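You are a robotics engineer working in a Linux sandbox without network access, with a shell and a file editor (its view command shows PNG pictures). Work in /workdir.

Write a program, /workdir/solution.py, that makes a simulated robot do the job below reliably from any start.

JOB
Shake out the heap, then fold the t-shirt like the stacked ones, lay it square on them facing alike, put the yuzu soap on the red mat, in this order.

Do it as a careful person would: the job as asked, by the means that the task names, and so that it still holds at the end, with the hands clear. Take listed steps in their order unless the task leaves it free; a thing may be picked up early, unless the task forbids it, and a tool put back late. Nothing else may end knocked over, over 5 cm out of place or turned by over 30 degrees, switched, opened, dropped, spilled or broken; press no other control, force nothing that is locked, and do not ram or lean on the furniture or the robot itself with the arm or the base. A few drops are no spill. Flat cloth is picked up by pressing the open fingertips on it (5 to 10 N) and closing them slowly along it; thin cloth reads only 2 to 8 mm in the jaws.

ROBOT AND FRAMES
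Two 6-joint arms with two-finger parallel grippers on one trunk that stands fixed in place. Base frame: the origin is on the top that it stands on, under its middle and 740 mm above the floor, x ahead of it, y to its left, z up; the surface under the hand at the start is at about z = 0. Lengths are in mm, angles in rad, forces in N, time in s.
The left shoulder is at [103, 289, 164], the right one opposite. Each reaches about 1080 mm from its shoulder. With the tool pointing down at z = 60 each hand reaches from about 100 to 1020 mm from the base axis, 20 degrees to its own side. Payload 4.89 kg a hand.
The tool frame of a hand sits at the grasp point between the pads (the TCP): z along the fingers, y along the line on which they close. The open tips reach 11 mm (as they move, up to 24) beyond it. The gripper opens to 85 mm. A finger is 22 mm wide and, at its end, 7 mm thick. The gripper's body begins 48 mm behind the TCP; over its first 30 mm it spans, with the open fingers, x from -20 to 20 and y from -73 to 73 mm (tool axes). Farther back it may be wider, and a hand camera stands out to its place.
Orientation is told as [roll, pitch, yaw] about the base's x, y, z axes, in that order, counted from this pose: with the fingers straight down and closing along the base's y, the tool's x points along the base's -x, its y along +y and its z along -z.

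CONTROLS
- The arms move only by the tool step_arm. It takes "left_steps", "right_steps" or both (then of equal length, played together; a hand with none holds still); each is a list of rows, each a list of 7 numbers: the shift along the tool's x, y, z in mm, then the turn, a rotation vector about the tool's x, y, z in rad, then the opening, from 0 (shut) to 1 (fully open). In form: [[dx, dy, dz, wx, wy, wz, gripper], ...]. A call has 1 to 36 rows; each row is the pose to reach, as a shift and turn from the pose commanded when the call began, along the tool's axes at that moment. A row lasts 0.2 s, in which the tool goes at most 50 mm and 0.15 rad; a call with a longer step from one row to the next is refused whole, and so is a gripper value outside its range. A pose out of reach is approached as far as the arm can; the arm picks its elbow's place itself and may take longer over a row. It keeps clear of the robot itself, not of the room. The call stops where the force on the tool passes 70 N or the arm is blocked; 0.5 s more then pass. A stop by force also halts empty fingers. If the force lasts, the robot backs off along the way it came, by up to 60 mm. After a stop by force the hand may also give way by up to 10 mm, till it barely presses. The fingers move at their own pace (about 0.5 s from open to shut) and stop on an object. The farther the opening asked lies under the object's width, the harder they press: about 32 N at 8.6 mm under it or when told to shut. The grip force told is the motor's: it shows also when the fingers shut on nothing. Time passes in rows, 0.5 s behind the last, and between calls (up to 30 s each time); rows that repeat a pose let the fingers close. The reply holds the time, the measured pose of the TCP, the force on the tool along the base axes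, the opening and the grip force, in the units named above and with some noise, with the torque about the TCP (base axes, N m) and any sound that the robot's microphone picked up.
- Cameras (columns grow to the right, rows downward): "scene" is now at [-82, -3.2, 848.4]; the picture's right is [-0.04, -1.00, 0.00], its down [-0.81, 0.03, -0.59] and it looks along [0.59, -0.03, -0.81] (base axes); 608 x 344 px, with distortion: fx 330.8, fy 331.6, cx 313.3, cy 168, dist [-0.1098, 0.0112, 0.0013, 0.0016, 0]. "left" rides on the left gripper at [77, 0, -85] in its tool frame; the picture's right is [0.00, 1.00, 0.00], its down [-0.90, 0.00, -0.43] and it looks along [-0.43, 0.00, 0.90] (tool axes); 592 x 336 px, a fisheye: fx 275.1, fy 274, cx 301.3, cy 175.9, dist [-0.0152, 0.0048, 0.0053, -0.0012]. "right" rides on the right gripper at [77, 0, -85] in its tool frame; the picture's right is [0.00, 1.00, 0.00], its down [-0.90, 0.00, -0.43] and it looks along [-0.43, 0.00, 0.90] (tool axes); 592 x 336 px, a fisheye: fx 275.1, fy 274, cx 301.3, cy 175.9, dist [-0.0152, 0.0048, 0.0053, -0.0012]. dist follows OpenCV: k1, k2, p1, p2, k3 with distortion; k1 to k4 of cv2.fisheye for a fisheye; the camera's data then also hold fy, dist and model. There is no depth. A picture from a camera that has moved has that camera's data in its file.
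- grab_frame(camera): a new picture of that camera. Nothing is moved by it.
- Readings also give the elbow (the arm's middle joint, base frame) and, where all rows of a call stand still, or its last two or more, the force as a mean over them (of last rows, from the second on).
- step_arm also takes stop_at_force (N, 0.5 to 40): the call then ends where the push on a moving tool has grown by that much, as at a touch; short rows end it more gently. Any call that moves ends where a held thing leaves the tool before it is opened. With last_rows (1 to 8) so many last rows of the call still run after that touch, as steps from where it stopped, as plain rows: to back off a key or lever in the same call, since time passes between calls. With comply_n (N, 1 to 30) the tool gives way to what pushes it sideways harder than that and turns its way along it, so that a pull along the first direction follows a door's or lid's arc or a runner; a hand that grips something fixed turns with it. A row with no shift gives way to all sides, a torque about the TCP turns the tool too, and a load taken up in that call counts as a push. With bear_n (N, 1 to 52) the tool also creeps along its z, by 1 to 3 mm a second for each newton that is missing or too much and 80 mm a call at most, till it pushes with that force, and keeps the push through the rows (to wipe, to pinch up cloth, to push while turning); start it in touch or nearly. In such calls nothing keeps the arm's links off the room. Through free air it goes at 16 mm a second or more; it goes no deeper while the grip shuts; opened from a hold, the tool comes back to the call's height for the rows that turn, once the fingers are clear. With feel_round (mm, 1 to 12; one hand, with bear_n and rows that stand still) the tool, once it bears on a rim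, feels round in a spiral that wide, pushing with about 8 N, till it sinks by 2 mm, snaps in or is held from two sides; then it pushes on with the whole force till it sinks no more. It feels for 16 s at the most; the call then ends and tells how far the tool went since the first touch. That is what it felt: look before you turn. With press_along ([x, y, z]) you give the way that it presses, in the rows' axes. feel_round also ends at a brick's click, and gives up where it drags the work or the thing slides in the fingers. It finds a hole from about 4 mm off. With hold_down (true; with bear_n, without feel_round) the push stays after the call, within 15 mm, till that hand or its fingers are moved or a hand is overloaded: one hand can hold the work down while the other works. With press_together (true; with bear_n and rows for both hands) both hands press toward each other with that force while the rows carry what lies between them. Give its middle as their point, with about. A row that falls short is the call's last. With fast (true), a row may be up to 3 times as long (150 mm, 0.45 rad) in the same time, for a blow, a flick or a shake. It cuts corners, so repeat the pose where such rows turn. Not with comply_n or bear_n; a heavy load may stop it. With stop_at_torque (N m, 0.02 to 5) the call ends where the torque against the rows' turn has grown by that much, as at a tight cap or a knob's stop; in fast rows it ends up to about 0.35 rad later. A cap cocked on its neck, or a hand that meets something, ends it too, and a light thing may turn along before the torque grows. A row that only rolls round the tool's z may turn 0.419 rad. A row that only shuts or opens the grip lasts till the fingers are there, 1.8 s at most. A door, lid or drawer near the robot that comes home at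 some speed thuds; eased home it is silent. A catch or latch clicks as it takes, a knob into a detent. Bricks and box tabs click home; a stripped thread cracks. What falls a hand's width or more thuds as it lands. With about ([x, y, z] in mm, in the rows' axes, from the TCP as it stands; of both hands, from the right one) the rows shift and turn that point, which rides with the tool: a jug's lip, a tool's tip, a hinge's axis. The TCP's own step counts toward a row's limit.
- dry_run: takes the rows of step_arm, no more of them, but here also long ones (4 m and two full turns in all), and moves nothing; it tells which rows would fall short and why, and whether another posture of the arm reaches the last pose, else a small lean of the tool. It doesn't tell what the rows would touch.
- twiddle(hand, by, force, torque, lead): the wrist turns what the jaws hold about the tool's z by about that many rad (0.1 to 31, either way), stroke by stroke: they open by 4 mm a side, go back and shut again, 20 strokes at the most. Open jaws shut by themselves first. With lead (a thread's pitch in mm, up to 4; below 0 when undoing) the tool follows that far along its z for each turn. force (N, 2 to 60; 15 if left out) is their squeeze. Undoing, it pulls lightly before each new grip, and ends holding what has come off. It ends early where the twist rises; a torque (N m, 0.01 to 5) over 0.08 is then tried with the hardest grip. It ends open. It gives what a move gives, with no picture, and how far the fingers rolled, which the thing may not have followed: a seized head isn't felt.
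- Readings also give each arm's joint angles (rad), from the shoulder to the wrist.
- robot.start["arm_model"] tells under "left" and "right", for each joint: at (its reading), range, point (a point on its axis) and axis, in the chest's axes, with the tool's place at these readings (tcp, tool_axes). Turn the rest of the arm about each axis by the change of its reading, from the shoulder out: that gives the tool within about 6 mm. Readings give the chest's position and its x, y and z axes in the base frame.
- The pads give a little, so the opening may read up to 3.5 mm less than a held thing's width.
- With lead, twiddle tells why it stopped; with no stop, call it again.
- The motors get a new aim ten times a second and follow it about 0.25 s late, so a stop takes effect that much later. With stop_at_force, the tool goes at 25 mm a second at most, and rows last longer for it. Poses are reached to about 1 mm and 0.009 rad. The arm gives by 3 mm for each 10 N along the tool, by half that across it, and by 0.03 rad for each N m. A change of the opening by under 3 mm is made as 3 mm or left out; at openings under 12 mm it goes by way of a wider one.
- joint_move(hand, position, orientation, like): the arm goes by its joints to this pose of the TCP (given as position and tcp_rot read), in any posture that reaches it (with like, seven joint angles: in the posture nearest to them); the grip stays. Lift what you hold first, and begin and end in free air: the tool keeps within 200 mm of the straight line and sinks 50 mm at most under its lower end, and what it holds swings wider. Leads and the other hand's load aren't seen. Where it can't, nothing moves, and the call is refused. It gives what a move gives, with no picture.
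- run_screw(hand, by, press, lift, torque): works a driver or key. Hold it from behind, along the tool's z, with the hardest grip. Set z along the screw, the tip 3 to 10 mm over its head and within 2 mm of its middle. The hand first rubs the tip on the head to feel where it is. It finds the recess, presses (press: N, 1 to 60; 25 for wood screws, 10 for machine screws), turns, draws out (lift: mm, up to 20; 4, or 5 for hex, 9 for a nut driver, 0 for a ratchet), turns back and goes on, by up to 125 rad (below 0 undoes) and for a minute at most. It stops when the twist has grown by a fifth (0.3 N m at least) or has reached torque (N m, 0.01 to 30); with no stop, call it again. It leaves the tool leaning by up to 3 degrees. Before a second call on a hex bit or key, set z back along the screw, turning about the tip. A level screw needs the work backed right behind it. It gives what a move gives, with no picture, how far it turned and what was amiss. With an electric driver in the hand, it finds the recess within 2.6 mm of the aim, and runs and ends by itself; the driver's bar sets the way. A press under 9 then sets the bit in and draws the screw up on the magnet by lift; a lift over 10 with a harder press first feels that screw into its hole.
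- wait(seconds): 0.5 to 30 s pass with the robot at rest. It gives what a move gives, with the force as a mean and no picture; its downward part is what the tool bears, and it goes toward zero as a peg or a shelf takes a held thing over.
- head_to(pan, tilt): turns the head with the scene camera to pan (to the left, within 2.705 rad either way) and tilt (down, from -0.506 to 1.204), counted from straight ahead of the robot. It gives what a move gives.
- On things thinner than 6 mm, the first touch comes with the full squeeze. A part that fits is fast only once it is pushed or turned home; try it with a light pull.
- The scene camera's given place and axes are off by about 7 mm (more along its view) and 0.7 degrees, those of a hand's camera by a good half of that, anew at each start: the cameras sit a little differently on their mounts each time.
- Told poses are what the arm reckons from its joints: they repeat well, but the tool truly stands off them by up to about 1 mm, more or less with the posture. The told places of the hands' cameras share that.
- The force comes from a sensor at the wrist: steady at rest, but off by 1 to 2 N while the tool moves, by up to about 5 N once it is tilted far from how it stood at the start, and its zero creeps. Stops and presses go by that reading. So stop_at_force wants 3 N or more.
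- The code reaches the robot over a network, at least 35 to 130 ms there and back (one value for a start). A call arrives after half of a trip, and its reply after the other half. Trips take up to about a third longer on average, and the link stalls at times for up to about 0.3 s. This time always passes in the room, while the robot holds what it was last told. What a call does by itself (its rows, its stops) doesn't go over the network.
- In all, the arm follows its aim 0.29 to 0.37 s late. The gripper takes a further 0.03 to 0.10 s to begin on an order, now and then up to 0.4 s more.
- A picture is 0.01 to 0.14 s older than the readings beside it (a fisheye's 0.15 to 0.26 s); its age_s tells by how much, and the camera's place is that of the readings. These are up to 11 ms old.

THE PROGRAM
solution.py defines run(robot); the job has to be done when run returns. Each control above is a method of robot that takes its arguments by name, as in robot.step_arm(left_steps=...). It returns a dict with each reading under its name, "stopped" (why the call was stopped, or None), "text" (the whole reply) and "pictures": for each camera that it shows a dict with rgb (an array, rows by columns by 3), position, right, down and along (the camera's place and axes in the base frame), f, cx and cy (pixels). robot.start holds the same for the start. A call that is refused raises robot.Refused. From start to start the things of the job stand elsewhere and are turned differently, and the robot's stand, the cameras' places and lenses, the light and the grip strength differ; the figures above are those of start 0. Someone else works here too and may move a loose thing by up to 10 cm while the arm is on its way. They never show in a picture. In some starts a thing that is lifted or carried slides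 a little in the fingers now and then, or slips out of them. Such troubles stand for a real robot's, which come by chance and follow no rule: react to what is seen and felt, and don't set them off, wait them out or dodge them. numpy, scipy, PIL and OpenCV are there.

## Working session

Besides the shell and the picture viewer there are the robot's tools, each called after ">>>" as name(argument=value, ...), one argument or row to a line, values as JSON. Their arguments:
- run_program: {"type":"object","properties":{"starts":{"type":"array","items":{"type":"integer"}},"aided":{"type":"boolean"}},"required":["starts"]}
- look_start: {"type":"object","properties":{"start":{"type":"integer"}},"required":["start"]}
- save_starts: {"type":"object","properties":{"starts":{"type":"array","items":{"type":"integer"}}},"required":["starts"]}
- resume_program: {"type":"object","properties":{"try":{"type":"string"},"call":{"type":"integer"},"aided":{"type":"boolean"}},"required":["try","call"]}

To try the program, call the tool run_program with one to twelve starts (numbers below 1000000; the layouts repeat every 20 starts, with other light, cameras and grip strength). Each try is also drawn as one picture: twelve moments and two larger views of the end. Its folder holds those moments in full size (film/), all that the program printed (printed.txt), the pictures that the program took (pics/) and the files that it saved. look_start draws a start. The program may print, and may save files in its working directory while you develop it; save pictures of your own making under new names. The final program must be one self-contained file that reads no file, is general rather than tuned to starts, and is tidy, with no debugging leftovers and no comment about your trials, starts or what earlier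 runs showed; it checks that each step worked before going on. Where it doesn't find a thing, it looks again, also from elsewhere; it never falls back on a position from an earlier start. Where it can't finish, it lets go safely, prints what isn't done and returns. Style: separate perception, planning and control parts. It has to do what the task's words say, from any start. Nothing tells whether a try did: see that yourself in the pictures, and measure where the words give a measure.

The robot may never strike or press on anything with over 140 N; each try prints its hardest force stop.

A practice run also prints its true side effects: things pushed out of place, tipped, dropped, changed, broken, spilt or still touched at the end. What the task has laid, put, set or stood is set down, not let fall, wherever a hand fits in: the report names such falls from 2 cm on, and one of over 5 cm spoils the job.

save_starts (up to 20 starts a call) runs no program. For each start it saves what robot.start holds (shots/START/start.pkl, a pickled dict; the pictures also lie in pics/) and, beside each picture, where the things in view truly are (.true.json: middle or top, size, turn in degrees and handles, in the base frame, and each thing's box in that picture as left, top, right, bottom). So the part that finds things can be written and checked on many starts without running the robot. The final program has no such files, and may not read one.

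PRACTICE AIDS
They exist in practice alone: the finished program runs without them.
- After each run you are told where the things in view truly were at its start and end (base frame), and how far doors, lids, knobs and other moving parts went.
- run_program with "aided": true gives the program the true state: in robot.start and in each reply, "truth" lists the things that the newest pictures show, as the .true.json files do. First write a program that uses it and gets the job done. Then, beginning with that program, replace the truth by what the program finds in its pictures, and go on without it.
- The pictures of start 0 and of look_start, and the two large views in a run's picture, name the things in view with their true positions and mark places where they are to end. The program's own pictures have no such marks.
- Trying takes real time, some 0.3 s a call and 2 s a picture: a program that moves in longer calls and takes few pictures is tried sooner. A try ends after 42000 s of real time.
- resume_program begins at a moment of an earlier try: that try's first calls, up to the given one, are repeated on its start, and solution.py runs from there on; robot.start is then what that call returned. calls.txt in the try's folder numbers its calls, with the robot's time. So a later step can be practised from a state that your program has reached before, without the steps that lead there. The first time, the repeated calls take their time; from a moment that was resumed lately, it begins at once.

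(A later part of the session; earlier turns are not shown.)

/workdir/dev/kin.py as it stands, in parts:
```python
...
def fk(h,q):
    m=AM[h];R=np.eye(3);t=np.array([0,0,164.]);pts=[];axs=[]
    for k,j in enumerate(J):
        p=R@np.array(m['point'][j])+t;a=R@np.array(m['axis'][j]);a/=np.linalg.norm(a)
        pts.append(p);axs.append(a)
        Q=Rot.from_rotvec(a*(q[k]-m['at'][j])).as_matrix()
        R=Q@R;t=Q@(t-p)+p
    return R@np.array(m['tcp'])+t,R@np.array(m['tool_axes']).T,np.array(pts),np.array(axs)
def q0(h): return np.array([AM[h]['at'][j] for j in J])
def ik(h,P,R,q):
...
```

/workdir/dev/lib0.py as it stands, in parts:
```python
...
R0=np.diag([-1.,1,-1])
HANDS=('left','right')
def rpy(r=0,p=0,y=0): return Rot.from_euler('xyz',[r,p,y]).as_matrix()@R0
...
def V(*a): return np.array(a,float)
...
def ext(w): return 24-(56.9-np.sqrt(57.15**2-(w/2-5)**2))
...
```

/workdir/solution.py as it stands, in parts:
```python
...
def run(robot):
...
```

View /workdir/dev/a.png

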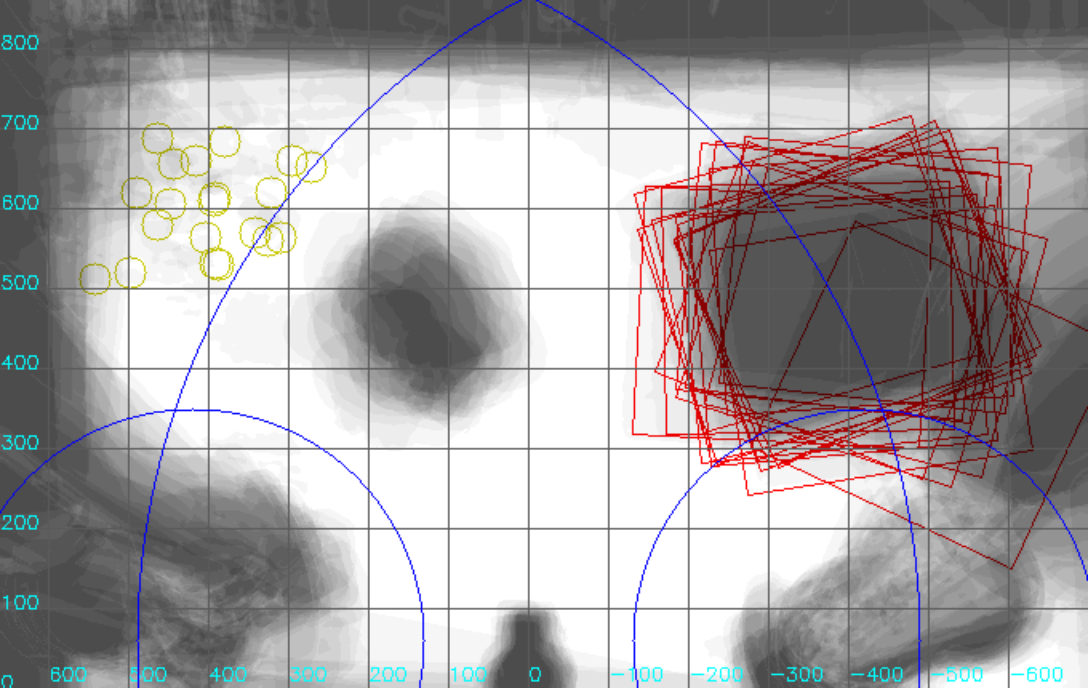

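```bash
cd /workdir
cat > dev/caps.py <<'E'
import numpy as np
from kin import *
BASE={'left':np.array([60,420,164.]),'right':np.array([60,-420,164.])}
def aik(h,P,R):
    """analytic link points (elbow up, standard posture) -> capsules or None"""
    B=BASE[h];w=P-242*R[:,2];d=w-B;r=np.hypot(*d[:2]);s=1 if h=='left' else -1
    if r<135:return None
    a=np.arctan2(d[1],d[0])+s*np.arcsin(127/r);f=np.array([np.cos(a),np.sin(a),0]);l=s*np.array([np.sin(a),-np.cos(a),0])
    k=np.cross(R[:,2],l)*-s
    k=np.cross(l,R[:,2]);k/=np.linalg.norm(k)+1e-9
    if (k@f if abs(R[2,2])>.3 else k[2])<0:k=-k
    w2=w-100*k;w1=w2-127*l;e=w1-B;D=np.linalg.norm(e)
    if D>812 or D<125:return None
    x=(425**2-392**2+D*D)/(2*D);u=e/D;n=np.array([0,0,1.])*(u@f)-f*u[2]
    el=B+u*x+n*np.sqrt(425**2-x*x)
    cam=P+77*R[:,0]-85*R[:,2]
    return dict(D=D,caps=[(B-[0,0,164],B+[0,0,20],66),(B,B+150*l,62),(B+138*l,el+138*l,50),(el+150*l,el,60),(el,w1,42),(w1-15*l,w2,42),(w2-15*k,w,42),(w-15*R[:,2],P-90*R[:,2],42),(P-70*R[:,2]+45*R[:,1],P-70*R[:,2]-45*R[:,1],25),(cam,cam-15*R[:,2],25),(P-60*R[:,2],P,15)])
def segd(a,b,c,d):
    t=np.linspace(0,1,9)[:,None];p=a+t*(b-a);v=d-c;s=np.clip((p-c)@v/(v@v),0,1)[:,None]
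    return np.linalg.norm(p-c-s*v,axis=1).min()
MAST=(np.array([0,0,0.]),np.array([-40,0,850.]),25)
def clear(poses):
    A={h:aik(h,*poses[h]) for h in poses}
    if any(a is None for a in A.values()):return -200
    m=min(min(800-a['D'],a['D']-135) for a in A.values())
    for a in A.values():
        for c in a['caps'][2:]: m=min(m,segd(c[0],c[1],*MAST[:2])-c[2]-MAST[2])
        for c in a['caps'][6:]:
            for d in a['caps'][:3]: m=min(m,segd(c[0],c[1],d[0],d[1])-c[2]-d[2])
    if len(A)==2:
        for c in A['left']['caps']:
            for d in A['right']['caps']:
                m=min(m,segd(d[0],d[1],c[0],c[1])-c[2]-d[2] if np.linalg.norm(d[1]-d[0])<np.linalg.norm(c[1]-c[0]) else segd(c[0],c[1],d[0],d[1])-c[2]-d[2])
    return m
E
cat > dev/t.py <<'E'
from caps import *
from lib0 import *
import itertools
print([np.round(c[1]) for c in aik('left',V(430,130,50),rpy())['caps']][2:7])
def place(c,th,pts):
    a=V(np.cos(th),np.sin(th));n=V(-a[1],a[0]);return [c+p[0]*a+p[1]*n for p in pts]
def room(P):
    P=np.array(P);x,y=P.T
    return min((735-x-0.04*np.maximum(y,0)).min(),(x-110).min(),(520-y).min(),np.where(x>280,y+150,y+230).min(),(np.hypot(x-60,y-420)-170).min())
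def pair(A,B,yaw):
    best=-999
    for L,Rr in((A,B),(B,A)):
        for y1,y2 in itertools.product((0,np.pi),(0,np.pi)):
            best=max(best,min(clear({'left':(V(*l,25),rpy(0,0,yaw+y1)),'right':(V(*r,25),rpy(0,0,yaw+y2))}) for l,r in zip(L,Rr)))
            if best>45:return 45
    return best
for deg in range(-180,180,15):
    th=np.radians(deg);res=[]
    for cx in range(380,520,30):
        for cy in range(40,260,30):
            c=V(cx,cy)
            r=room(place(c,th,[(235,60),(235,-60),(140,275),(140,-275),(-235,175),(-235,-175),(45,225),(45,-225)]))
            if r<-15:continue
            m=[]
            for s in(1,-1):
                m.append(pair(place(c,th,[(-215,s*165),(-215,s*50)]),place(c,th,[(120,s*245),(120,-s*30)]),th))
            m.append(pair(place(c,th,[(205,85),(-205,85)]),place(c,th,[(205,-85),(-205,-85)]),th+np.pi/2))
            m.append(pair(place(c,th,[(-225,165)]),place(c,th,[(-225,-165)]),th))
            res.append((min(r+15,*m),cx,cy,round(r),np.round(m)))
    if res:print(deg,max(res,key=lambda t:t[0]))
E
cd dev; time python3 t.py
```

```text
[array([ 88., 259., 580.]), array([140., 387., 580.]), array([386., 286., 292.]), array([338., 168., 292.]), array([430., 130., 292.])]
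-180 (np.float64(27.88464897077563), 470, 160, 17, array([45., 28., 37., 45.]))
-165 (np.float64(5.642679689187554), 470, 160, -9, array([45., 14., 45., 45.]))
-135 (np.float64(-3.133837319625698), 440, 130, -13, array([45., -3., 39., 19.]))
-120 (np.float64(6.843013959279347), 410, 130, -8, array([45., 29., 39., 12.]))
-105 (np.float64(19.91618376415012), 440, 100, 7, array([45., 45., 20., 36.]))
-90 (np.float64(-4.134980931851004), 440, 130, 20, array([45.,  1., -4., 13.]))
-75 (np.float64(-22.62176636087696), 440, 100, -8, array([ 45.,   0., -23.,  13.]))
-60 (np.float64(1.4840301106569314), 380, 70, -14, array([45., 23.,  8., 16.]))
-45 (np.float64(1.550685807582795), 410, 130, -13, array([21.,  9., 18., 21.]))
-30 (np.float64(-8.00673525596116), 470, 160, -7, array([-8., 45., 45., 45.]))
-15 (np.float64(10.417791668201176), 470, 160, 8, array([20., 45., 33., 10.]))
0 (np.float64(7.3999999999999995), 500, 130, -8, array([35., 45., 45., 19.]))
15 (np.float64(33.166890878336545), 470, 100, 18, array([43., 45., 45., 33.]))
30 (np.float64(22.157552013029857), 440, 130, 11, array([22., 45., 45., 45.]))
45 (np.float64(25.08621971351552), 410, 160, 10, array([30., 45., 36., 45.]))
60 (np.float64(-20.782206022519482), 380, 130, -15, array([-21.,  45.,  45.,  45.]))
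75 (np.float64(-58.119790293130194), 440, 130, -15, array([-58.,  45.,  12.,  45.]))
90 (np.float64(-6.96235626769581), 440, 130, 9, array([-7., 45., -4., 45.]))
105 (np.float64(-20.323134044448764), 410, 160, -2, array([ -2.,  45., -20.,  45.]))
120 (np.float64(-8.57855167645603), 470, 130, -11, array([45., 45., -9., 45.]))
135 (np.float64(7.878862076402868), 440, 160, 0, array([45., 45.,  8., 45.]))
150 (np.float64(13.871376517504899), 410, 130, 11, array([45., 45., 14., 45.]))
165 (np.float64(29.385516169067994), 440, 100, 14, array([45., 36., 42., 45.]))
real	0m49.868s
user	0m49.190s
sys	0m0.144s
```

```bash
cd /workdir
mkdir -p dev/src; cat > dev/src/a_base.py <<'E'
from collections import namedtuple

import cv2
import numpy as np
from scipy import ndimage, optimize
from scipy.spatial import cKDTree
from scipy.spatial.transform import Rotation

LEFT, RIGHT = HANDS = ("left", "right")
OTHER = {LEFT: RIGHT, RIGHT: LEFT}
SIDE = {LEFT: 1.0, RIGHT: -1.0}


class Failed(Exception):
    """A step could not be done; the message says which."""


# ---------------------------------------------------------------- geometry

def vec(*values):
    return np.array(values, float)


def norm(v):
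    return np.linalg.norm(v, axis=-1)


def unit(v):
    return np.asarray(v, float) / max(norm(v), 1e-9)


def heading(angle):
    return vec(np.cos(angle), np.sin(angle))


def angle_of(v):
    return float(np.arctan2(v[1], v[0]))


def left_of(v):
    return vec(-v[1], v[0])


def wrap(angle, period=2 * np.pi):
    return (angle + period / 2) % period - period / 2


def at(xy, z):
    return vec(xy[0], xy[1], z)


def tool_axes(yaw=0.0, lean=(0.0, 0.0)):
    """Tool pointing down, turned by yaw, its tips then swung toward lean by that many rad."""
    upright = Rotation.from_euler("z", yaw).as_matrix() @ np.diag([-1.0, 1.0, -1.0])
    return Rotation.from_rotvec([lean[1], -lean[0], 0.0]).as_matrix() @ upright


def tip_reach(opening):
    """How far the fingertips reach beyond the TCP at this opening."""
    return np.sqrt(57.15 ** 2 - (opening / 2 - 5) ** 2) - 33.0


class Grid:
    """Square cells on the table; array axes are the base's x and y."""

    def __init__(self, low, high, cell):
        self.low, self.cell = np.asarray(low, float), cell
        axes = [np.arange(a, b, cell) for a, b in zip(self.low, high)]
        self.points = np.stack(np.meshgrid(*axes, indexing="ij"), -1)
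        self.shape = self.points.shape[:2]

    def sample(self, image, points):
        index = (np.asarray(points, float) - self.low) / self.cell
        flat = index.reshape(-1, 2).T
        values = ndimage.map_coordinates(image.astype(np.float32), flat, order=1, mode="nearest")
        return values.reshape(index.shape[:-1])

    def fill(self, polygon):
        mask = np.zeros(self.shape, np.uint8)
        index = (np.asarray(polygon) - self.low)[:, ::-1] / self.cell
        cv2.fillPoly(mask, [np.round(index * 8).astype(np.int32)], 1, shift=3)
        return mask > 0

    def outline(self, mask):
        """The outer edge of a region as points, counter-clockwise."""
        found, _ = cv2.findContours(mask.astype(np.uint8), cv2.RETR_EXTERNAL, cv2.CHAIN_APPROX_NONE)
        points = max(found, key=len)[:, 0, ::-1] * self.cell + self.low
        return points if cv2.contourArea(points.astype(np.float32), True) > 0 else points[::-1]

    def area(self, mask):
        return float(mask.sum()) * self.cell ** 2


def project(picture, points):
    """Pixels at which base-frame points show in a picture; far outside it where they can't."""
    offset = np.asarray(points, float) - picture["position"]
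    x, y, z = (offset @ np.asarray(picture[axis]) for axis in ("right", "down", "along"))
    k = picture["dist"]
    if picture["model"] == "fisheye":
        radius = np.hypot(x, y) + 1e-9
        slant = np.arctan2(radius, z)
        scale = slant * np.polyval([k[3], k[2], k[1], k[0], 1.0], slant ** 2) / radius
        u, v, inside = x * scale, y * scale, slant < 1.05
    else:
        x, y = x / np.maximum(z, 1e-3), y / np.maximum(z, 1e-3)
        r2 = x * x + y * y
        scale = np.polyval([k[4], k[1], k[0], 1.0], r2)
        u = x * scale + 2 * k[2] * x * y + k[3] * (r2 + 2 * x * x)
        v = y * scale + 2 * k[3] * x * y + k[2] * (r2 + 2 * y * y)
        inside = r2 < 2.6
    pixels = np.stack([picture["cx"] + picture["f"] * u, picture["cy"] + picture["fy"] * v], -1)
    return np.where(inside[..., None], pixels, -1000.0)
E
cat > dev/src/c_control.py <<'E'


# ----------------------------------------------------------------- control

Goal = namedtuple("Goal", "position axes opening", defaults=(None, None, None))
Leg = namedtuple("Leg", "goals pace rows", defaults=(45.0, 1))

SLOW, STEADY, BRISK, QUICK = 12.0, 45.0, 70.0, 110.0     # mm a row
FULL_OPENING = 85.0
MOST_ROWS = 36


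def rest(rows=2):
    return Leg({}, rows=rows)


class Arms:
    """Moves both hands through base-frame goals and keeps the newest readings."""

    def __init__(self, robot):
        self.robot = robot
        self.reading = robot.start
        self.aim = {h: Goal(self.position(h), self.axes(h), min(self.opening(h), FULL_OPENING)) for h in HANDS}

    def position(self, hand):
        return vec(*self.reading[hand + "_position"])

    def axes(self, hand):
        return Rotation.from_euler("xyz", self.reading[hand + "_tcp_rot"]).as_matrix() @ tool_axes()

    def opening(self, hand):
        return float(self.reading[hand + "_gripper_width"])

    def force(self, hand):
        return vec(*self.reading[hand + "_ft_force"])

    def links(self, hand):
        """Points along an arm, from its foot to the TCP, as chains of straight links."""
        model = self.robot.start["arm_model"][hand]
        turn, shift = np.eye(3), vec(*self.reading["chest position"])
        points, axes = [], []
        for point, axis, zero, now in zip(model["point"], model["axis"], model["at"], self.reading[hand + "_joint angles"]):
            points.append(turn @ point + shift)
            axes.append(turn @ axis)
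            step = Rotation.from_rotvec(axes[-1] * (now - zero)).as_matrix()
            turn, shift = step @ turn, step @ (shift - points[-1]) + points[-1]
        foot, shoulder, _, elbow, wrist, knuckle, flange = points
        inward = shoulder - foot
        return [at(foot, 0), foot, foot + 1.15 * inward, shoulder, elbow + inward, elbow, wrist, knuckle,
                self.position(hand) - 242 * self.axes(hand)[:, 2], self.position(hand)]

    def picture(self, camera):
        return self.robot.grab_frame(camera=camera)["pictures"][camera]

    def turn_head(self, pan, tilt):
        self.reading = self.robot.head_to(pan=float(pan), tilt=float(tilt))

    def _path(self, legs):
        """The goals of all rows, for the hands that the legs name."""
        now = {h: self.aim[h] for h in HANDS if any(h in leg.goals for leg in legs)} or dict(self.aim)
        path = []
        for leg in legs:
            end = {h: Goal(*(old if new is None else new for old, new in zip(now[h], leg.goals.get(h, Goal()))))
                   for h in now}
            turns = {h: Rotation.from_matrix(now[h].axes.T @ end[h].axes).as_rotvec() for h in now}
            need = max(max(norm(end[h].position - now[h].position), 330 * norm(turns[h])) for h in now)
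            count = max(leg.rows, int(np.ceil(need / leg.pace)))
            for share in np.arange(1, count + 1) / count:
                path.append({h: Goal(now[h].position + share * (end[h].position - now[h].position),
                                     now[h].axes @ Rotation.from_rotvec(share * turns[h]).as_matrix(),
                                     now[h].opening + share * (end[h].opening - now[h].opening)) for h in now})
            now = end
        return path

    def _rows(self, path):
        steps = {}
        for hand in path[0]:
            origin, axes, _ = self.aim[hand]
            steps[hand + "_steps"] = [
                [*(axes.T @ (goal.position - origin)).tolist(),
                 *Rotation.from_matrix(axes.T @ goal.axes).as_rotvec().tolist(),
                 float(np.clip(goal.opening / FULL_OPENING, 0, 1))] for goal in (row[hand] for row in path)]
        return steps

    def can_reach(self, *legs):
        """Whether the arms could follow these legs, by a dry run."""
        path = self._path([leg._replace(pace=1e6, rows=1) for leg in legs])
        return "fall short" not in self.robot.dry_run(**self._rows(path))["text"]

    def move(self, *legs, **options):
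        """Follow the legs. Tells whether the hands arrived without a stop."""
        path = self._path(legs)
        fast = {"fast": True} if max(leg.pace for leg in legs) > STEADY else {}
        calls = int(np.ceil(len(path) / MOST_ROWS))
        for index in np.array_split(np.arange(len(path)), calls):
            part = path[index[0]:index[-1] + 1]
            self.reading = self.robot.step_arm(**self._rows(part), **fast, **options)
            arrived = not self.reading["stopped"]
            for hand, goal in part[-1].items():
                missed = norm(self.position(hand) - goal.position) > 25 or "short" in self.reading["text"].split("time_s")[0]
                still = len(part) > 1 and norm(goal.position - part[-2][hand].position) < 1
                arrived = arrived and not missed
                if missed or self.reading["stopped"] or "bear_n" in options or (still and norm(self.force(hand)) < 3):
                    goal = Goal(self.position(hand), self.axes(hand), goal.opening)
                self.aim[hand] = goal
            if not arrived:
                return False
        return True
E
cat > dev/mock.py <<'E'
"""cheap stand-in for the robot: ideal arms + single layer PBD cloth"""
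import sys,pickle,json,time,os,numpy as np,cv2,scipy.sparse as sp
sys.path.insert(0,'/workdir/dev')
from scipy.spatial.transform import Rotation as Rot
from scipy.spatial import Delaunay
import kin,caps
from lib0 import project as proj,rpy,R0,ext
HALF=np.array([(-235,0),(-235,175),(48,175),(50,222),(140,268),(207,150),(235,60),(222,0)],float)
POLY=np.vstack([HALF,HALF[-2:0:-1]*[1,-1]])
class Refused(Exception):pass
class Cloth:
    def __init__(s):
        b=[]
        for p,q in zip(POLY,np.roll(POLY,-1,0)):
            n=max(1,int(round(np.linalg.norm(q-p)/24)));b+=[p+(q-p)*i/n for i in range(n)]
        P32=POLY.astype(np.float32)
        for i,x in enumerate(np.arange(-214,235,21)):
            for y in np.arange(-288+12*(i%2),290,24):
                if cv2.pointPolygonTest(P32,(float(x),float(y)),True)>13:b.append((x,y))
        s.uv=np.array(b);T=Delaunay(s.uv).simplices
        s.T=T=np.array([t for t in T if cv2.pointPolygonTest(P32,tuple(map(float,s.uv[t].mean(0))),True)>1])
        E={}
        for t in T:
            for k in range(3):E.setdefault(tuple(sorted((t[k],t[(k+1)%3]))),[]).append(t[(k+2)%3])
        e=list(E);bend=[v for v in E.values() if len(v)==2]
        s.e=np.array(e+bend);s.k=np.r_[np.full(len(e),.33),np.full(len(bend),.0012)]
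        m=len(s.e);s.D=sp.csr_matrix((np.r_[np.ones(m),-np.ones(m)],(np.r_[np.arange(m),np.arange(m)],np.r_[s.e[:,0],s.e[:,1]])));s.Dt=s.D.T.tocsr()
        s.L=np.linalg.norm(s.D@s.uv,axis=1);s.x=np.c_[s.uv,np.zeros(len(s.uv))];s.v=s.x*0;s.stamp=np.zeros(len(s.x));s.t=0
        s.key=[np.linalg.norm(s.uv-p,axis=1).argmin() for p in[(-235,175),(-235,-175),(140,-268),(140,268),(222,0)]]
    def step(s,dur,pins,floor):
        if not pins and np.abs(s.v).max()<4:return
        n=int(dur/0.00125);dt=dur/n;x,v=s.x,s.v;fl=floor(x);st=[x[i].copy() for i,_ in pins]
        for it in range(n):
            v[:,2]-=9810*dt;v*=1-2.5*dt;y=x+v*dt
            for _ in range(2):
                d=s.D@y;l=np.sqrt((d*d).sum(1))+1e-9;y-=s.Dt@(d*(s.k*(1-s.L/l))[:,None])
                for (i,p),a in zip(pins,st):y[i]=a+(p-a)*(it+1)/n
            pen=np.maximum(fl-y[:,2],0);y[:,2]+=np.minimum(pen,.3);sl=y[:,:2]-x[:,:2]
            y[:,:2]-=sl*np.minimum(1,.7*np.minimum(pen,.02)/(np.sqrt((sl*sl).sum(1))+1e-9))[:,None]
            v=(y-x)/dt;x=y
        s.x,s.v=x,v;s.t+=dur;s.stamp[x[:,2]>fl+8]=s.t
class Robot:
    Refused=Refused
    def __init__(s,n,out=None,state='heap',slip=0.,miss=0.,seed=0):
        s.rng=np.random.default_rng(n+1000*seed);s.out=out;s.k=0;s.t=0;s.slip=slip;s.miss=miss;s.log=[]
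        st=pickle.load(open(f'/workdir/shots/{n%20}/start.pkl','rb'));s.st=st;T={}
        for c in['scene','left','right']:
            for t in json.load(open(f'/workdir/shots/{n%20}/pics/000_{c}.true.json'))['things']:T[t['name']]=t
        s.soap=np.array(T['yuzu soap']['centre']);s.soapR=Rot.from_euler('z',T['yuzu soap']['yaw'],degrees=True).as_matrix();s.soapheld=None
        a=np.radians(T['red mat']['yaw']);s.U=np.array([[np.cos(a),np.sin(a)],[-np.sin(a),np.cos(a)]]);s.mat=np.array(T['red mat']['top'][:2])
        s.P={h:np.array(st[h+'_position']) for h in('left','right')};s.R={h:rpy(*st[h+'_tcp_rot']) for h in s.P};s.g={h:1. for h in s.P};s.hold={h:None for h in s.P}
        s.q={h:kin.ik(h,s.P[h],s.R[h],kin.q0(h))[0] for h in s.P};s.head=list(st['head pan, tilt']);s.F={h:np.zeros(3) for h in s.P}
        s.c=c=Cloth();ctr=np.array(T['blue t-shirt']['centre'][:2])
        if state=='heap':
            c.x=c.x@Rot.from_euler('z',s.rng.uniform(0,6.3)).as_matrix().T+[*ctr,0];i=np.array([s.rng.integers(len(c.x))]);p=c.x[i].copy()
            for k in range(30):c.step(.1,[(i,p+(np.r_[ctr,650]-p)*min(1,k/15))],lambda x:0*x[:,0])
            for k in range(26):c.step(.1,[(i,np.array([[*(ctr+25*np.array([np.cos(k*.7),np.sin(k*.7)])),650-k*25]]))],lambda x:0*x[:,0])
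            for k in range(8):c.step(.1,[],lambda x:0*x[:,0])
            c.x[:,:2]+=ctr-c.x[:,:2].mean(0)
        else:
            cx,cy,deg,up=state;c.x=(c.x*[1,1 if up else -1,1])@Rot.from_euler('z',deg,degrees=True).as_matrix().T+[cx,cy,0]
        c.v*=0
        s.start=s.read();s.start['arm_model']=kin.AM;s.start['pictures']={k:s.render(k) for k in('scene','left','right')}
    def rect(s,u,v,a,b):return np.array([s.mat+np.array([u+i*a/2,v+j*b/2])@s.U for i,j in[(1,1),(1,-1),(-1,-1),(-1,1)]])
    def floor(s,x):
        q=(x[:,:2]-s.mat)@s.U.T
        return np.where((abs(q[:,0]+178)<110)&(abs(q[:,1])<122),46.,0.)
    def read(s,stopped=None,note=''):
        r={'stopped':stopped,'text':note+'time_s','time_s':round(s.t,1),'pictures':{},'chest position':[0,0,164.],'head pan, tilt':s.head}
        for h in s.P:
            w=85*s.g[h]
            if s.hold[h] is not None:w=max(w,5.)
            if s.soapheld and s.soapheld[0]==h:w=37.
            q=s.q[h];r.update({h+'_position':s.P[h].tolist(),h+'_tcp_rot':Rot.from_matrix(s.R[h]@R0).as_euler('xyz').tolist(),h+'_gripper_width':w,h+'_grip_force':30. if s.g[h]<.05 else 0.,h+'_ft_force':s.F[h].tolist(),h+'_joint angles':[q[0],q[1],0,*q[2:]]})
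        K=np.round(s.c.x[s.c.key]).tolist()
        r['truth']=[{'name':'blue t-shirt','centre':s.c.x.mean(0).tolist(),'own_corners':K[:4],'neck':K[4],'lies_open':0},{'name':'yuzu soap','centre':s.soap.tolist(),'yaw':np.degrees(np.arctan2(s.soapR[1,0],s.soapR[0,0]))},{'name':'red mat','top':[*s.mat,6],'yaw':np.degrees(np.arctan2(s.U[0,1],s.U[0,0]))}]
        return r
    def tension(s):
        if any(v is None for v in s.hold.values()):return 0
        a,b=s.hold['left'][0],s.hold['right'][0]
        return max(0,np.linalg.norm(s.P['left']-s.P['right'])-np.linalg.norm(s.c.uv[a].mean(0)-s.c.uv[b].mean(0)))*.8
    def sim(s,dur):
        s.t+=dur;pins=[(v[0],s.P[h]+v[1]@s.R[h].T) for h,v in s.hold.items() if v is not None]
        s.c.step(dur,pins,s.floor)
        if s.soapheld:h,p,R=s.soapheld;s.soap=s.P[h]+s.R[h]@p;s.soapR=s.R[h]@R
    def poses(s,k):
        out={}
        for h in s.P:
            if k.get(h+'_steps'):out[h]=[(s.P[h]+s.R[h]@np.array(r[:3]),s.R[h]@Rot.from_rotvec(r[3:6]).as_matrix(),r[6]) for r in k[h+'_steps']]
        return out
    def dry_run(s,**k):
        W=s.poses(k);cur={h:(s.P[h],s.R[h]) for h in s.P};q=dict(s.q);s.t+=.1
        for i in range(len(next(iter(W.values())))):
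            n=4;new=dict(cur)
            for j in range(1,n+1):
                for h in W:
                    P,R=cur[h];new[h]=(P+(W[h][i][0]-P)*j/n,R@Rot.from_rotvec(Rot.from_matrix(R.T@W[h][i][1]).as_rotvec()*j/n).as_matrix())
                    q[h],e,a=kin.ik(h,*new[h],q[h])
                    if e>3 or a>.03:return{'text':h+' hand would fall short'}
                if caps.clear(new)<0:return{'text':'hand would fall short'}
            cur=new
        return{'text':'ok'}
    def step_arm(s,fast=False,stop_at_force=None,bear_n=None,**k):
        W=s.poses(k);n=len(next(iter(W.values())));m=3 if fast else 1;stop=None;note=''
        if not 1<=n<=36 or any(len(w)!=n for w in W.values()) or (fast and bear_n):raise Refused('rows')
        for h,w in W.items():
            last=(s.P[h],s.R[h])
            for p,R,g in w:
                if np.linalg.norm(p-last[0])>50*m or Rot.from_matrix(last[1].T@R).magnitude()>.15*m or not 0<=g<=1:raise Refused('row steps farther than a row can')
                last=(p,R)
        worst=99
        for i in range(n):
            sub=max(1,int(max(np.linalg.norm(W[h][i][0]-s.P[h]) for h in W)/5)) if stop_at_force else 1;A=dict(s.P)
            for j in range(1,sub+1):
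                for h in W:
                    p,R,g=W[h][i];p=A[h]+(p-A[h])*j/sub;low=ext(85*g)*-R[2,2]+s.floor(p[None])[0]
                    if s.soapheld and s.soapheld[0]==h:low=max(low,s.P[h][2]-s.soap[2]+12+(6 if np.linalg.norm(p[:2]-s.mat)<60 else 0))
                    if bear_n:p=np.r_[p[:2],low]
                    s.F[h]=np.array([0,0,max(0,low-p[2])*3.3])
                    if s.F[h][2]>40:s.log.append(f'PRESS {h} {s.F[h][2]:.0f} t={s.t:.0f}')
                    if stop_at_force and s.F[h][2]>0:stop='force'
                    s.q[h],e,a=kin.ik(h,p,R,s.q[h])
                    if e>4 or a>.05:s.log.append(f'SHORT {h} {np.round(p)} {e:.0f} t={s.t:.0f}');p,R=kin.fk(h,s.q[h])[:2];note='short '
                    s.P[h],s.R[h]=p,R;tip=p+R[:,2]*20
                    if g<.1<=s.g[h] and s.rng.random()>=s.miss:
                        d=(s.c.x-tip)@R;i_=np.where((abs(d[:,0])<17)&(abs(d[:,1])<20)&(abs(d[:,2])<45))[0]
                        if len(i_):s.hold[h]=(i_,((s.c.x[i_]-p)@R)*[1,.7,0]+[0,0,20])
                    if g*85<38<=s.g[h]*85 and np.linalg.norm((s.soap-p)[:2])<20 and p[2]<s.soap[2]+32:s.soapheld=(h,R.T@(s.soap-p)*[1,0,1],R.T@s.soapR)
                    if g*85>38 and s.soapheld and s.soapheld[0]==h:s.soapheld=None;s.soap[2]=12+(6 if np.linalg.norm(p[:2]-s.mat)<60 else 0)
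                    if g>.15:s.hold[h]=None
                    s.g[h]=g
                    if s.hold[h] is not None and p[2]>100 and s.rng.random()<s.slip:s.hold[h]=None;stop='a held thing left the tool';s.log.append(f'slip t={s.t:.0f}')
                f=s.tension()
                if f>0:u=(s.P['left']-s.P['right']);u/=np.linalg.norm(u);s.F['left']=-f*u;s.F['right']=f*u
                if f>25:s.log.append(f'TENSION {f:.0f} t={s.t:.0f}')
                if stop_at_force and f>stop_at_force:stop='force'
                s.sim(.2)
                if stop:break
            c=caps.clear({h:(s.P[h],s.R[h]) for h in s.P})
            if c<worst:worst=c;where={h:np.round(s.P[h]).tolist() for h in s.P}
            if stop:break
        if worst<3:s.log.append(f'CLEARANCE {worst:.0f} {where} t={s.t:.0f}')
        s.sim(.3);s.sim(.3);return s.read(stop,note)
    def wait(s,seconds):s.sim(seconds);return s.read()
    def head_to(s,pan,tilt):s.head=[pan,tilt];s.sim(1.);return s.read()
    def grab_frame(s,camera):
        s.t+=.1;return{'pictures':{camera:s.render(camera)},'truth':s.read()['truth']}
    def render(s,cam):
        c={k:v for k,v in s.st['pictures'][cam].items() if k!='rgb'}
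        if cam=='scene':
            M=Rot.from_euler('yz',[s.head[1],s.head[0]]).as_matrix();c.update(right=-M[:,1],down=-M[:,2],along=M[:,0])
        else:
            R=s.R[cam];c.update(position=s.P[cam]+R@[77,0,-85],right=R[:,1],down=R@[-.903,0,-.43],along=R@[-.43,0,.903])
        H,W=s.st['pictures'][cam]['rgb'].shape[:2];im=np.full((H,W,3),(45,14,10),np.uint8)
        def poly(P,col,n=1):
            P=np.asarray(P,float)
            if n>1:P=np.vstack([p+(q-p)*np.arange(n)[:,None]/n for p,q in zip(P,np.roll(P,-1,0))])
            uv=proj(c,P);uv=uv[uv[:,0]!=-99] if n>1 else uv
            if len(uv)>2 and (n>1 or (uv!=-99).all()):cv2.fillPoly(im,[np.round(uv*8).astype(np.int32)],col,cv2.LINE_8,3)
        z=lambda P,h:np.c_[P,np.full(len(P),h)]
        if cam=='scene' or c['position'][2]>300:
            im2=im.copy();gx,gy=np.meshgrid(np.arange(-100,770,3.),np.arange(-750,590,3.));uv=proj(c,np.dstack([gx,gy,0*gx])).reshape(-1,2).round().astype(int);ok=(uv[:,0]>=0)&(uv[:,0]<W)&(uv[:,1]>=0)&(uv[:,1]<H)
            m=np.zeros((H,W),np.uint8);m[uv[ok,1],uv[ok,0]]=1;im[cv2.morphologyEx(m,cv2.MORPH_CLOSE,np.ones((5,5)))>0]=(160,118,80)
        else:im[:]=(160,118,80)
        poly(z(s.rect(-123,0,360,310),10),(48,34,28),20);poly(z(s.rect(0,0,90,120),6),(215,62,50),10)
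        poly(z(s.rect(-178,0,215,244),42),(82,120,155),20)
        th=np.linspace(0,6.28,24);poly(z(s.mat+(np.c_[np.cos(th),np.sin(th)]*45+[-178,-35])@s.U,46),(250,240,212))
        B=np.array([[i*29,j*19,k*12] for i in(1,-1) for j in(1,-1) for k in(1,-1)])@s.soapR.T+s.soap;uv=proj(c,B)
        if (uv!=-99).all():cv2.fillConvexPoly(im,cv2.convexHull(np.round(uv*8).astype(np.int32)),(235,175,50),8,3);poly(np.array([[23,13,12],[23,-13,12],[-23,-13,12],[-23,13,12]])@s.soapR.T+s.soap,(250,240,212))
        C=s.c;X=C.x[C.T];N=np.cross(X[:,1]-X[:,0],X[:,2]-X[:,0]);N/=np.linalg.norm(N,axis=1)[:,None]+1e-9;ctr=X.mean(1)
        front=(N*(c['position']-ctr)).sum(1)>0;pr=np.linalg.norm(C.uv[C.T].mean(1)-[83,0],axis=1)<45;UV=proj(c,X)
        for i in np.argsort(np.maximum(ctr[:,2]-s.floor(ctr),8)+C.stamp[C.T].mean(1)*1e-3):
            if (UV[i]!=-99).all():cv2.fillConvexPoly(im,np.round(UV[i]*8).astype(np.int32),tuple((np.array((250,240,212) if front[i] and pr[i] else (82,120,155))*(.65+.35*abs(N[i,2]))).tolist()),8,3)
        for h in s.P:
            a=caps.aik(h,s.P[h],s.R[h])
            for k,(p,q,r) in enumerate(a['caps'] if a else []):
                if h==cam and k>5:continue
                for t in np.linspace(0,1,16):
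                    m=p+(q-p)*t;uv=proj(c,m);d=np.linalg.norm(m-c['position'])
                    if uv[0]!=-99:cv2.circle(im,tuple(uv.astype(int).tolist()),int(r/d*c['f']),(150,195,210) if k in(1,3,5) else (60,55,52),-1)
        if cam!='scene':
            for k in(1,-1):
                y=k*(s.g[cam]*42.5+3.5);e=ext(85*s.g[cam])
                uv=proj(c,s.P[cam]+np.array([[i*11,y+j*3.5,zz] for i in(1,-1) for j in(1,-1) for zz in(e,-40)])@s.R[cam].T);cv2.fillConvexPoly(im,cv2.convexHull(uv[uv[:,0]!=-99].astype(np.int32)),(55,50,45))
        im=np.clip(cv2.GaussianBlur(im,(0,0),.7)+s.rng.normal(0,2,im.shape),0,255).astype(np.uint8);c['rgb']=im
        if s.out and cam=='scene':s.k+=1;cv2.imwrite(f'{s.out}/{s.k:03d}_{cam}.png',im[...,::-1])
        return c
def go(n,file='/workdir/solution.py',**k):
    import runpy,shutil
    out=f'/workdir/dev/mockout/{n}';shutil.rmtree(out,ignore_errors=True);os.makedirs(out);os.chdir(out)
    r=Robot(n,out,**k);t=time.time()
    try:runpy.run_path(file)['run'](r)
    finally:
        r.render('scene');print('mock',n,'sim %.0f real %.0f'%(r.t,time.time()-t));print('\n'.join(r.log[:25]))
    return r
if __name__=='__main__':
    for n in sys.argv[1:]:go(int(n))
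E
```

```text
(no output)
```

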